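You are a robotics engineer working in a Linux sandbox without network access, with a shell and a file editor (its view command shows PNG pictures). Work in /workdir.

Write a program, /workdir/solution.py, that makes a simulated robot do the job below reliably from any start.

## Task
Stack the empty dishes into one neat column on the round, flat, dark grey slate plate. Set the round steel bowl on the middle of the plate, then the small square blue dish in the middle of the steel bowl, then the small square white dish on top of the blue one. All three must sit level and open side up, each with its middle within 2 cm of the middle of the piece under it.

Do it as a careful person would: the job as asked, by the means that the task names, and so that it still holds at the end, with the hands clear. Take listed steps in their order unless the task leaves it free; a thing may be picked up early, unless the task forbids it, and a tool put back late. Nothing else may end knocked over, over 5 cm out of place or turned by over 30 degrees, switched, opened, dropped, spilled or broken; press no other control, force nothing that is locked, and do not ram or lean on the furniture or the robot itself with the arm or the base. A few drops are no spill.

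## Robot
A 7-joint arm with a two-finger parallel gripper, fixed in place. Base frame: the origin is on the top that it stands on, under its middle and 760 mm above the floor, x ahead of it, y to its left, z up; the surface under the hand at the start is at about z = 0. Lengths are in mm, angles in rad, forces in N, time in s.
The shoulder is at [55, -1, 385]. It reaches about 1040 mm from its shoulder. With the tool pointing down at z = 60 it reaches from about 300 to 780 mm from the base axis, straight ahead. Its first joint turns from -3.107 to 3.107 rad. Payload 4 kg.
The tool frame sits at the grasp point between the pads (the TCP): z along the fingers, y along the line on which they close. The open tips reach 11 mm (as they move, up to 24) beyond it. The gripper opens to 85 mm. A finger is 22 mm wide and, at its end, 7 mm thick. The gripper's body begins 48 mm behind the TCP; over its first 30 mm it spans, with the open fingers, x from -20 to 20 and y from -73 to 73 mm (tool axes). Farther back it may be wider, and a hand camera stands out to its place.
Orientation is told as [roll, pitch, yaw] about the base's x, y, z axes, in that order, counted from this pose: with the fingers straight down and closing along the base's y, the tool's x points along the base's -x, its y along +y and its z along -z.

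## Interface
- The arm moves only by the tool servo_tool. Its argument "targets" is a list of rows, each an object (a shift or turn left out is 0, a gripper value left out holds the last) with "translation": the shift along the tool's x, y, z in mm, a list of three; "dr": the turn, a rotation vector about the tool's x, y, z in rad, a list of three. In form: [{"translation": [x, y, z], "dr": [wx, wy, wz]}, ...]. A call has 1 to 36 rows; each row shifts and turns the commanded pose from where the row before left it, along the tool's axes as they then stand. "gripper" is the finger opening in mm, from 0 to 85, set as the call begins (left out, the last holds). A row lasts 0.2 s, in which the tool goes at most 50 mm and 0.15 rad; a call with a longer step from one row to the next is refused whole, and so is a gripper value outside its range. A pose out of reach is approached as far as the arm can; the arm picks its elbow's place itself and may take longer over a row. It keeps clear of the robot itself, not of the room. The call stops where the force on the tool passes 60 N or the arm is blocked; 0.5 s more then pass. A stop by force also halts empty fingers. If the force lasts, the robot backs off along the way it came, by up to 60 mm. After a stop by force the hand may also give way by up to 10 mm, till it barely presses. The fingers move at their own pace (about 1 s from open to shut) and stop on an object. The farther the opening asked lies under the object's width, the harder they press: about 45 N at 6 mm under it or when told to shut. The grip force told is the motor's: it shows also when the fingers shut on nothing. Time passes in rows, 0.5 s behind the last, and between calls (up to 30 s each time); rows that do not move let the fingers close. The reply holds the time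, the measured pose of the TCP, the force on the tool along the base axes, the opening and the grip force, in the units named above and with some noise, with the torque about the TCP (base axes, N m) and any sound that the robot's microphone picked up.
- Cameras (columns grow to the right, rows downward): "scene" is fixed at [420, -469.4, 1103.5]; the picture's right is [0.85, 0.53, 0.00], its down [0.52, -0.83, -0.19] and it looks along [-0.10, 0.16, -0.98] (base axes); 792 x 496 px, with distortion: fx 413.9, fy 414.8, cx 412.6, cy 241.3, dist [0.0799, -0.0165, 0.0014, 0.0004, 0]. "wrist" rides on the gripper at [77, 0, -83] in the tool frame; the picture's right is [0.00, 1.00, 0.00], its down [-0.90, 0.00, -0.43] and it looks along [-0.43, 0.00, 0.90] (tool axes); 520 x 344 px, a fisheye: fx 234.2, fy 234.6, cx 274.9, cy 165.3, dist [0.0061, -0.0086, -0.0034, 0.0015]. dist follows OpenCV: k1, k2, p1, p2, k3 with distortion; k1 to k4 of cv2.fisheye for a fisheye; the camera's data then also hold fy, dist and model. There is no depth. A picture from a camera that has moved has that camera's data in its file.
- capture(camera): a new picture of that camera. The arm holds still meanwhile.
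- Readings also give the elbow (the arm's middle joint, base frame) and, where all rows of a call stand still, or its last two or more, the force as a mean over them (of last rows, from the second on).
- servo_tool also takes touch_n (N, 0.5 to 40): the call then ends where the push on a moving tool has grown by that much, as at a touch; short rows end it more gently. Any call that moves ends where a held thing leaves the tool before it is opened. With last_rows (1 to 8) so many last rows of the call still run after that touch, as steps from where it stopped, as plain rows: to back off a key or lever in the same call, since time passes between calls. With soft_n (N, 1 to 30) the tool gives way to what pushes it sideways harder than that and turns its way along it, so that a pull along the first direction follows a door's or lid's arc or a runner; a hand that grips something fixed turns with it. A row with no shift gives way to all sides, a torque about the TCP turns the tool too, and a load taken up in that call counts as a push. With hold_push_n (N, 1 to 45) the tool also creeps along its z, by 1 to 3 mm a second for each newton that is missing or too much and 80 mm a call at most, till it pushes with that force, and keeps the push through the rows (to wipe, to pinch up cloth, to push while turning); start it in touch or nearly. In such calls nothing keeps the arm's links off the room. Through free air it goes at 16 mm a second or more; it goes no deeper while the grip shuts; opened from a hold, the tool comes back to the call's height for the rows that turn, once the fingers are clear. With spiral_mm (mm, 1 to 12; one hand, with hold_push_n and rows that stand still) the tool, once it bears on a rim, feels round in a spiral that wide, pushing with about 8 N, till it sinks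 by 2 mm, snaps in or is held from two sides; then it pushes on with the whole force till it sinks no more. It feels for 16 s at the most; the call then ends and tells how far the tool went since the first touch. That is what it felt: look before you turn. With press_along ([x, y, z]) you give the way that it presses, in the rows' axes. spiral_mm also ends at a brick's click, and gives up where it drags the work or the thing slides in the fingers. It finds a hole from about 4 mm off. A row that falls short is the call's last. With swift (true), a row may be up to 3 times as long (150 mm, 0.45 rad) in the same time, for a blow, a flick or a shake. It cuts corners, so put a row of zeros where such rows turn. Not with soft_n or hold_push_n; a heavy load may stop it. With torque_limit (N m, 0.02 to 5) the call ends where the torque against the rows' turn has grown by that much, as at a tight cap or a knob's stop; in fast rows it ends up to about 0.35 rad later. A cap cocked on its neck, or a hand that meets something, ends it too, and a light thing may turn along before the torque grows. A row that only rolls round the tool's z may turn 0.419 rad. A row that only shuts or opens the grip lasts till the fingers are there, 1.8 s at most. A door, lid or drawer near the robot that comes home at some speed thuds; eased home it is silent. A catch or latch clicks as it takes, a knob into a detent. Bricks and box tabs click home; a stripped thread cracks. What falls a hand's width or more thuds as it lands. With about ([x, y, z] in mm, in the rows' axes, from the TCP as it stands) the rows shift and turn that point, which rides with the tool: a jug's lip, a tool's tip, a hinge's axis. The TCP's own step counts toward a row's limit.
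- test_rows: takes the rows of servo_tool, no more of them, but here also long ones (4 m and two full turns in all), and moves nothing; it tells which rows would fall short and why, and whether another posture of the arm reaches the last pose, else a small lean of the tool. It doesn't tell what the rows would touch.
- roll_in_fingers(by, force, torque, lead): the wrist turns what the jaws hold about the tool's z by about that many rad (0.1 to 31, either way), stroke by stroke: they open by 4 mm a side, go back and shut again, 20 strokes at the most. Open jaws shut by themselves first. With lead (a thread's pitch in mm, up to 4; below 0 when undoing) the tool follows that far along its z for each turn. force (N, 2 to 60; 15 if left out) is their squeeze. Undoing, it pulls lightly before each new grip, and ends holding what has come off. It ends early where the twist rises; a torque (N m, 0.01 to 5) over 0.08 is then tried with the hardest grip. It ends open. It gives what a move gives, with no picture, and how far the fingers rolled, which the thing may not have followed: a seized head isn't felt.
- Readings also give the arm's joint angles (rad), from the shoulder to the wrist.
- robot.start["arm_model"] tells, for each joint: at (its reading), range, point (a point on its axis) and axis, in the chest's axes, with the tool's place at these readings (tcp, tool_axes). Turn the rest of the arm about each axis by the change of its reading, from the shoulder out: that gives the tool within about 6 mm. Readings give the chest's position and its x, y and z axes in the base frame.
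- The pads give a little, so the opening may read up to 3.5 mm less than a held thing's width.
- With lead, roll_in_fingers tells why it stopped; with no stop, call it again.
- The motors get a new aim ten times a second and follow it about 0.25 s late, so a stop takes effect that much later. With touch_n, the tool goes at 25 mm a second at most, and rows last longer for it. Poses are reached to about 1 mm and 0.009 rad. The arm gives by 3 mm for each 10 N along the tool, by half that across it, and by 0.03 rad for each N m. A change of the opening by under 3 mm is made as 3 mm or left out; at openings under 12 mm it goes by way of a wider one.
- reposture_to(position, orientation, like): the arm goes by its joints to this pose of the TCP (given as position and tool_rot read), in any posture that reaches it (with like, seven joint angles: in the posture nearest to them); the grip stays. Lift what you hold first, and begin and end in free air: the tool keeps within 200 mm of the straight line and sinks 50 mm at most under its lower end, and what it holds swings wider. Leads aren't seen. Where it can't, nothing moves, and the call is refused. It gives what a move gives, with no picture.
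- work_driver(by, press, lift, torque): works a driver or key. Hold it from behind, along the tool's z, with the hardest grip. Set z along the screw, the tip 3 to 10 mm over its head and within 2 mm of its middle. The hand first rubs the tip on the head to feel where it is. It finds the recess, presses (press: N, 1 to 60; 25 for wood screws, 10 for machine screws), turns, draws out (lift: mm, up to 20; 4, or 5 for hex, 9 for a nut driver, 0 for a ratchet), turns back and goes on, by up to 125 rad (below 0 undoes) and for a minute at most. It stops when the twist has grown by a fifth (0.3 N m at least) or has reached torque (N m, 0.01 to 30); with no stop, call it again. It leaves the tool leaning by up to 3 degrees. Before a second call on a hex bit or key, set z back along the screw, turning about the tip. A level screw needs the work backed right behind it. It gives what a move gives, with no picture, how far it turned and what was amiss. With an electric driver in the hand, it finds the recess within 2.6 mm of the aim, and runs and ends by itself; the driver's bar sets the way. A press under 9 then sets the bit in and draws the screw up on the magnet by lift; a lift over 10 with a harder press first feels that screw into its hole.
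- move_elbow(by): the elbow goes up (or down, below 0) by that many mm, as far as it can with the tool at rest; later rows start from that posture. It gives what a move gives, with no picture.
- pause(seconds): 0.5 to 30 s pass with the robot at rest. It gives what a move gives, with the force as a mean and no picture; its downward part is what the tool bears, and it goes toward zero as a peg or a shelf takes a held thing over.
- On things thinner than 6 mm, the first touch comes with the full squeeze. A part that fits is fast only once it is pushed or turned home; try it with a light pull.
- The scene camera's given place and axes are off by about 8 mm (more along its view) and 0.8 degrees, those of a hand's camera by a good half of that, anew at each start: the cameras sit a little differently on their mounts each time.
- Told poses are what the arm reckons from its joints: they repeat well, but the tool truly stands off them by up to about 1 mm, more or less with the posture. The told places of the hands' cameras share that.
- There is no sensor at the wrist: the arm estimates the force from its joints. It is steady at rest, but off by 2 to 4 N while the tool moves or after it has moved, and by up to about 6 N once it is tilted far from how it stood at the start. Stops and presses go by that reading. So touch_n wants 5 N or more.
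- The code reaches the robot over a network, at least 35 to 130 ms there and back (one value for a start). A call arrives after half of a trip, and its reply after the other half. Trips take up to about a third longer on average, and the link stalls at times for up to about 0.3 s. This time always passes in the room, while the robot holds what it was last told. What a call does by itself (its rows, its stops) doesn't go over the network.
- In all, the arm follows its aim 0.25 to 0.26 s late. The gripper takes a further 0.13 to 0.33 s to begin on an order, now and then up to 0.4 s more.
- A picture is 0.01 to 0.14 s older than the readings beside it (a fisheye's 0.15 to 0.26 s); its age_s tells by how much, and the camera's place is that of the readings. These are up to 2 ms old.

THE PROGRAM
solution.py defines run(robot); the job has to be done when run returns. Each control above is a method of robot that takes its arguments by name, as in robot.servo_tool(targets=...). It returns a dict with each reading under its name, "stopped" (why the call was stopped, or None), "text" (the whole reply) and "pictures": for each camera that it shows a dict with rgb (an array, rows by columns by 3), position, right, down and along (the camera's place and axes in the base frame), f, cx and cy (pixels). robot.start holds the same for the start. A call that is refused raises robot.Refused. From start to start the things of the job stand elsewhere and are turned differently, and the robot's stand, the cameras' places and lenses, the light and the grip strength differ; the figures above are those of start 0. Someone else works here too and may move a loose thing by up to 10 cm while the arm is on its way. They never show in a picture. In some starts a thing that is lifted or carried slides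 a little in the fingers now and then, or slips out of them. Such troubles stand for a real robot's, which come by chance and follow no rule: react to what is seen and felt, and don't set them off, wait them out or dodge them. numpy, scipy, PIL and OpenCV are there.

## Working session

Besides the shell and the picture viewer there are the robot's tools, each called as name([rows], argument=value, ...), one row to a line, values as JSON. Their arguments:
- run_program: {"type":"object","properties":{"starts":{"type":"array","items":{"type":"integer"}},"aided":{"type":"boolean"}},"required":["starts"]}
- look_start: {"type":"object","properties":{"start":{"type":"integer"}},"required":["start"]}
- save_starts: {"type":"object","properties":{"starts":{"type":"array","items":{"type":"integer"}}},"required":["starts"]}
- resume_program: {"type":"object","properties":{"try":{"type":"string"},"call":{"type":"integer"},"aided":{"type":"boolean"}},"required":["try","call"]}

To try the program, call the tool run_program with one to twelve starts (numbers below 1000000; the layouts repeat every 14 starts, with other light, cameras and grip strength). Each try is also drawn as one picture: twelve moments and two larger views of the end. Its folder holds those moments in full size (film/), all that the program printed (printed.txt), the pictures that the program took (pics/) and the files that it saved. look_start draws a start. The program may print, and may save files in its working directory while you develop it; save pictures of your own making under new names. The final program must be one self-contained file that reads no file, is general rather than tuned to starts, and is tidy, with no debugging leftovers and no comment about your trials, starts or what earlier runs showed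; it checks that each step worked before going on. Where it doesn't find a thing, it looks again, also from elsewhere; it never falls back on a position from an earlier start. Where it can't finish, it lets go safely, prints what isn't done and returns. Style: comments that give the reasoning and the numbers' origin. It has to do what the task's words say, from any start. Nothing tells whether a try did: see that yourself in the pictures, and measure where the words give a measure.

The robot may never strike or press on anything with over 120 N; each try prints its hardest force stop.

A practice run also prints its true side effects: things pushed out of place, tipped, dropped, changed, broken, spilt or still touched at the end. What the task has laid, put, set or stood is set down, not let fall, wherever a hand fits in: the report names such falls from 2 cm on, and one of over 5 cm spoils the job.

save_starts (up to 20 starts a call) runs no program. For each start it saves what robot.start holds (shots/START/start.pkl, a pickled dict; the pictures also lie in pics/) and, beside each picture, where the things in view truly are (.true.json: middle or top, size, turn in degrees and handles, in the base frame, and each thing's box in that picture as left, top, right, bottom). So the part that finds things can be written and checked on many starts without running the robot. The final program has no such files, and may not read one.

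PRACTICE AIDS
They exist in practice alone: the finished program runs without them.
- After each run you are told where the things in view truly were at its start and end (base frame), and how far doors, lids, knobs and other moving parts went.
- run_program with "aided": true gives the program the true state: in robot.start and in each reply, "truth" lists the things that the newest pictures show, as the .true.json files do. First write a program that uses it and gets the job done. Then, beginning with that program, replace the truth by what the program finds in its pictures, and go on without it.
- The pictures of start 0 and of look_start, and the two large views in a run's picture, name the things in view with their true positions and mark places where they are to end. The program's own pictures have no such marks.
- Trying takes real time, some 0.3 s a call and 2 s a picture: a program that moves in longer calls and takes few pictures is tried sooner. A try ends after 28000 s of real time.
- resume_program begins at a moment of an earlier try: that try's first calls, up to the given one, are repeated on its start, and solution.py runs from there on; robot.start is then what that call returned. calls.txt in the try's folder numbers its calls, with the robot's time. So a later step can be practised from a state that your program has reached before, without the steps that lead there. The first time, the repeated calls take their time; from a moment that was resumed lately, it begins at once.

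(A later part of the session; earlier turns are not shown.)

View /tmp/s.png

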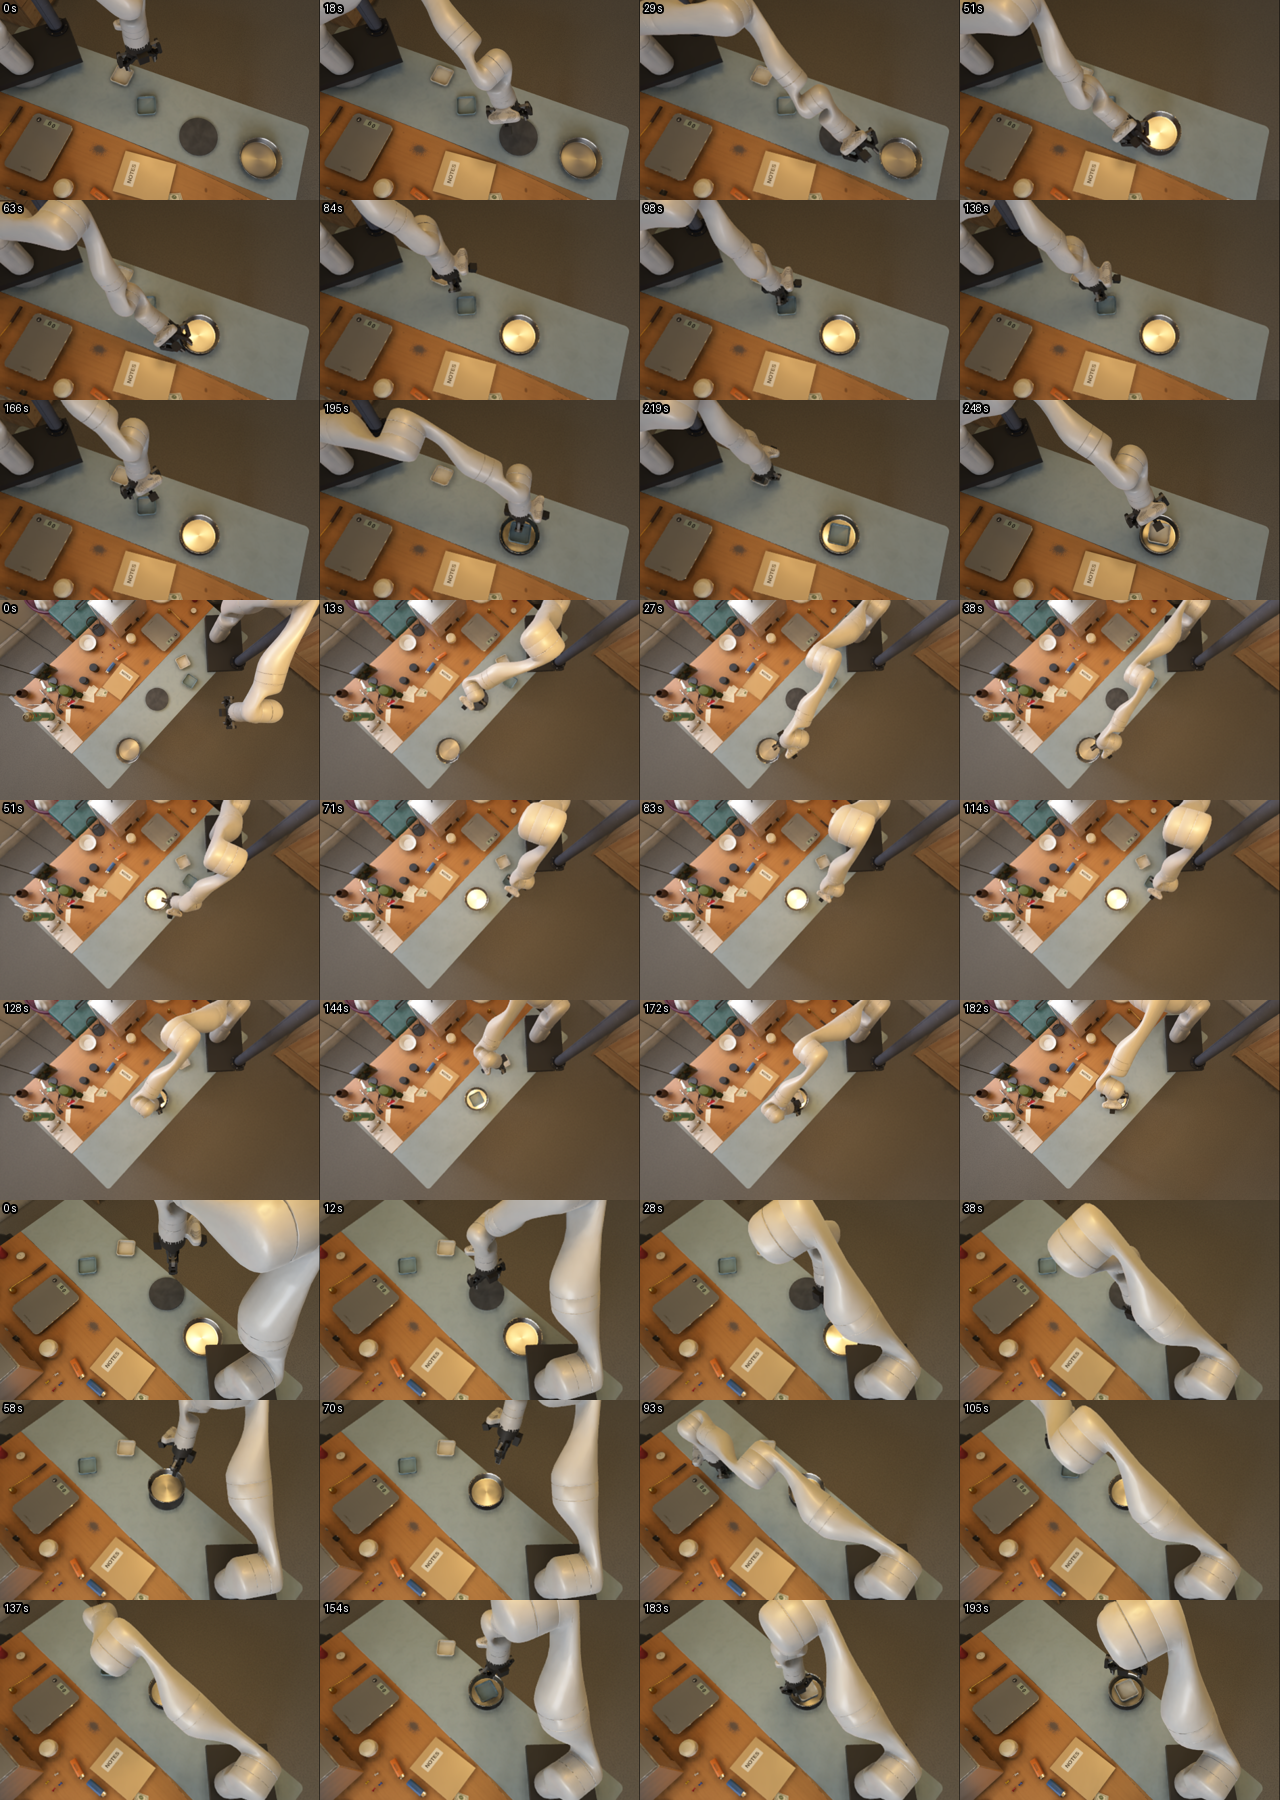

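View /workdir/runs/027_start504/film.png

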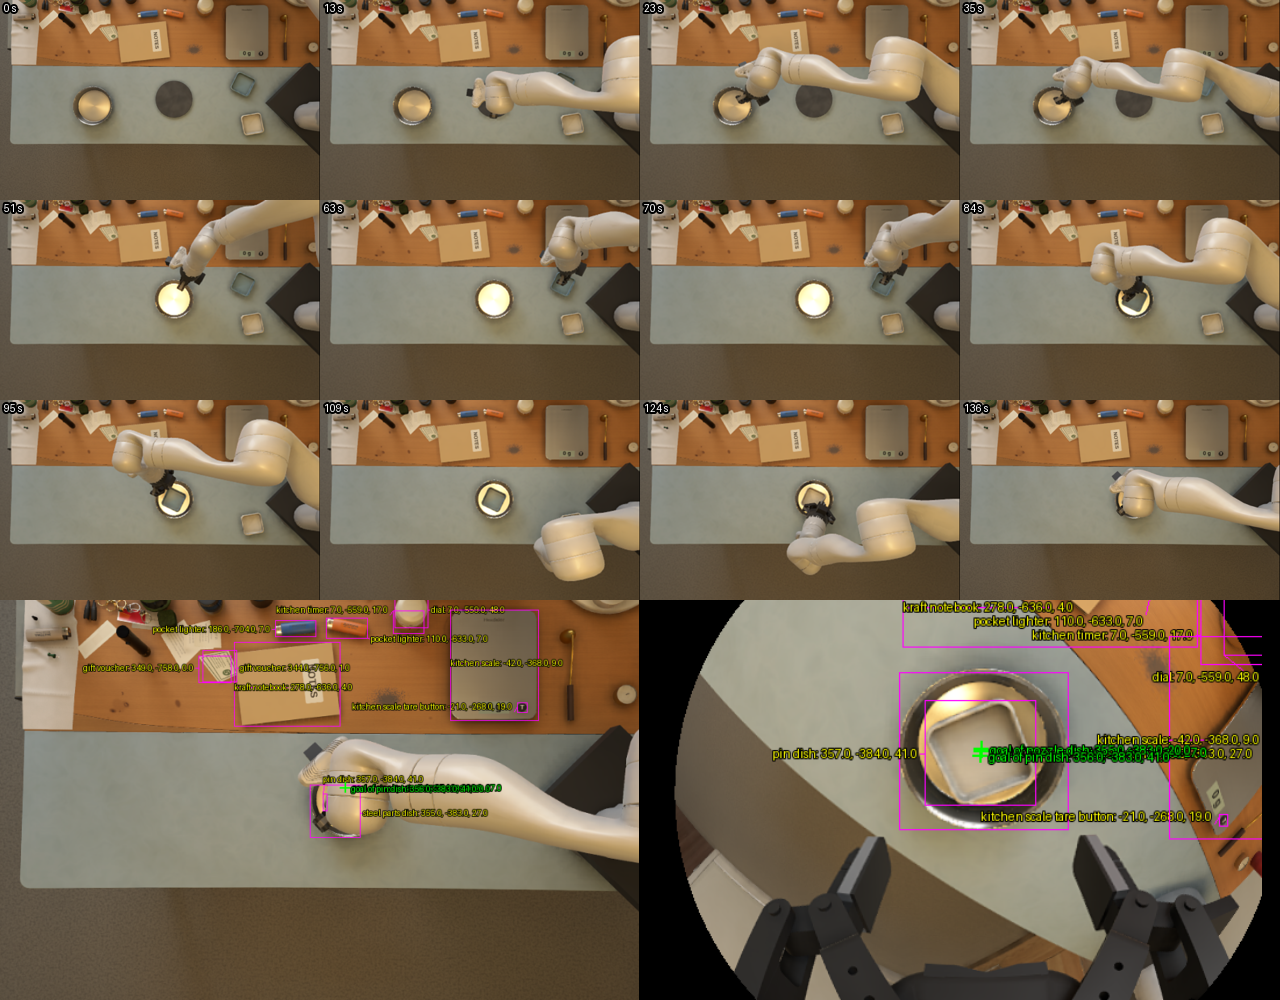

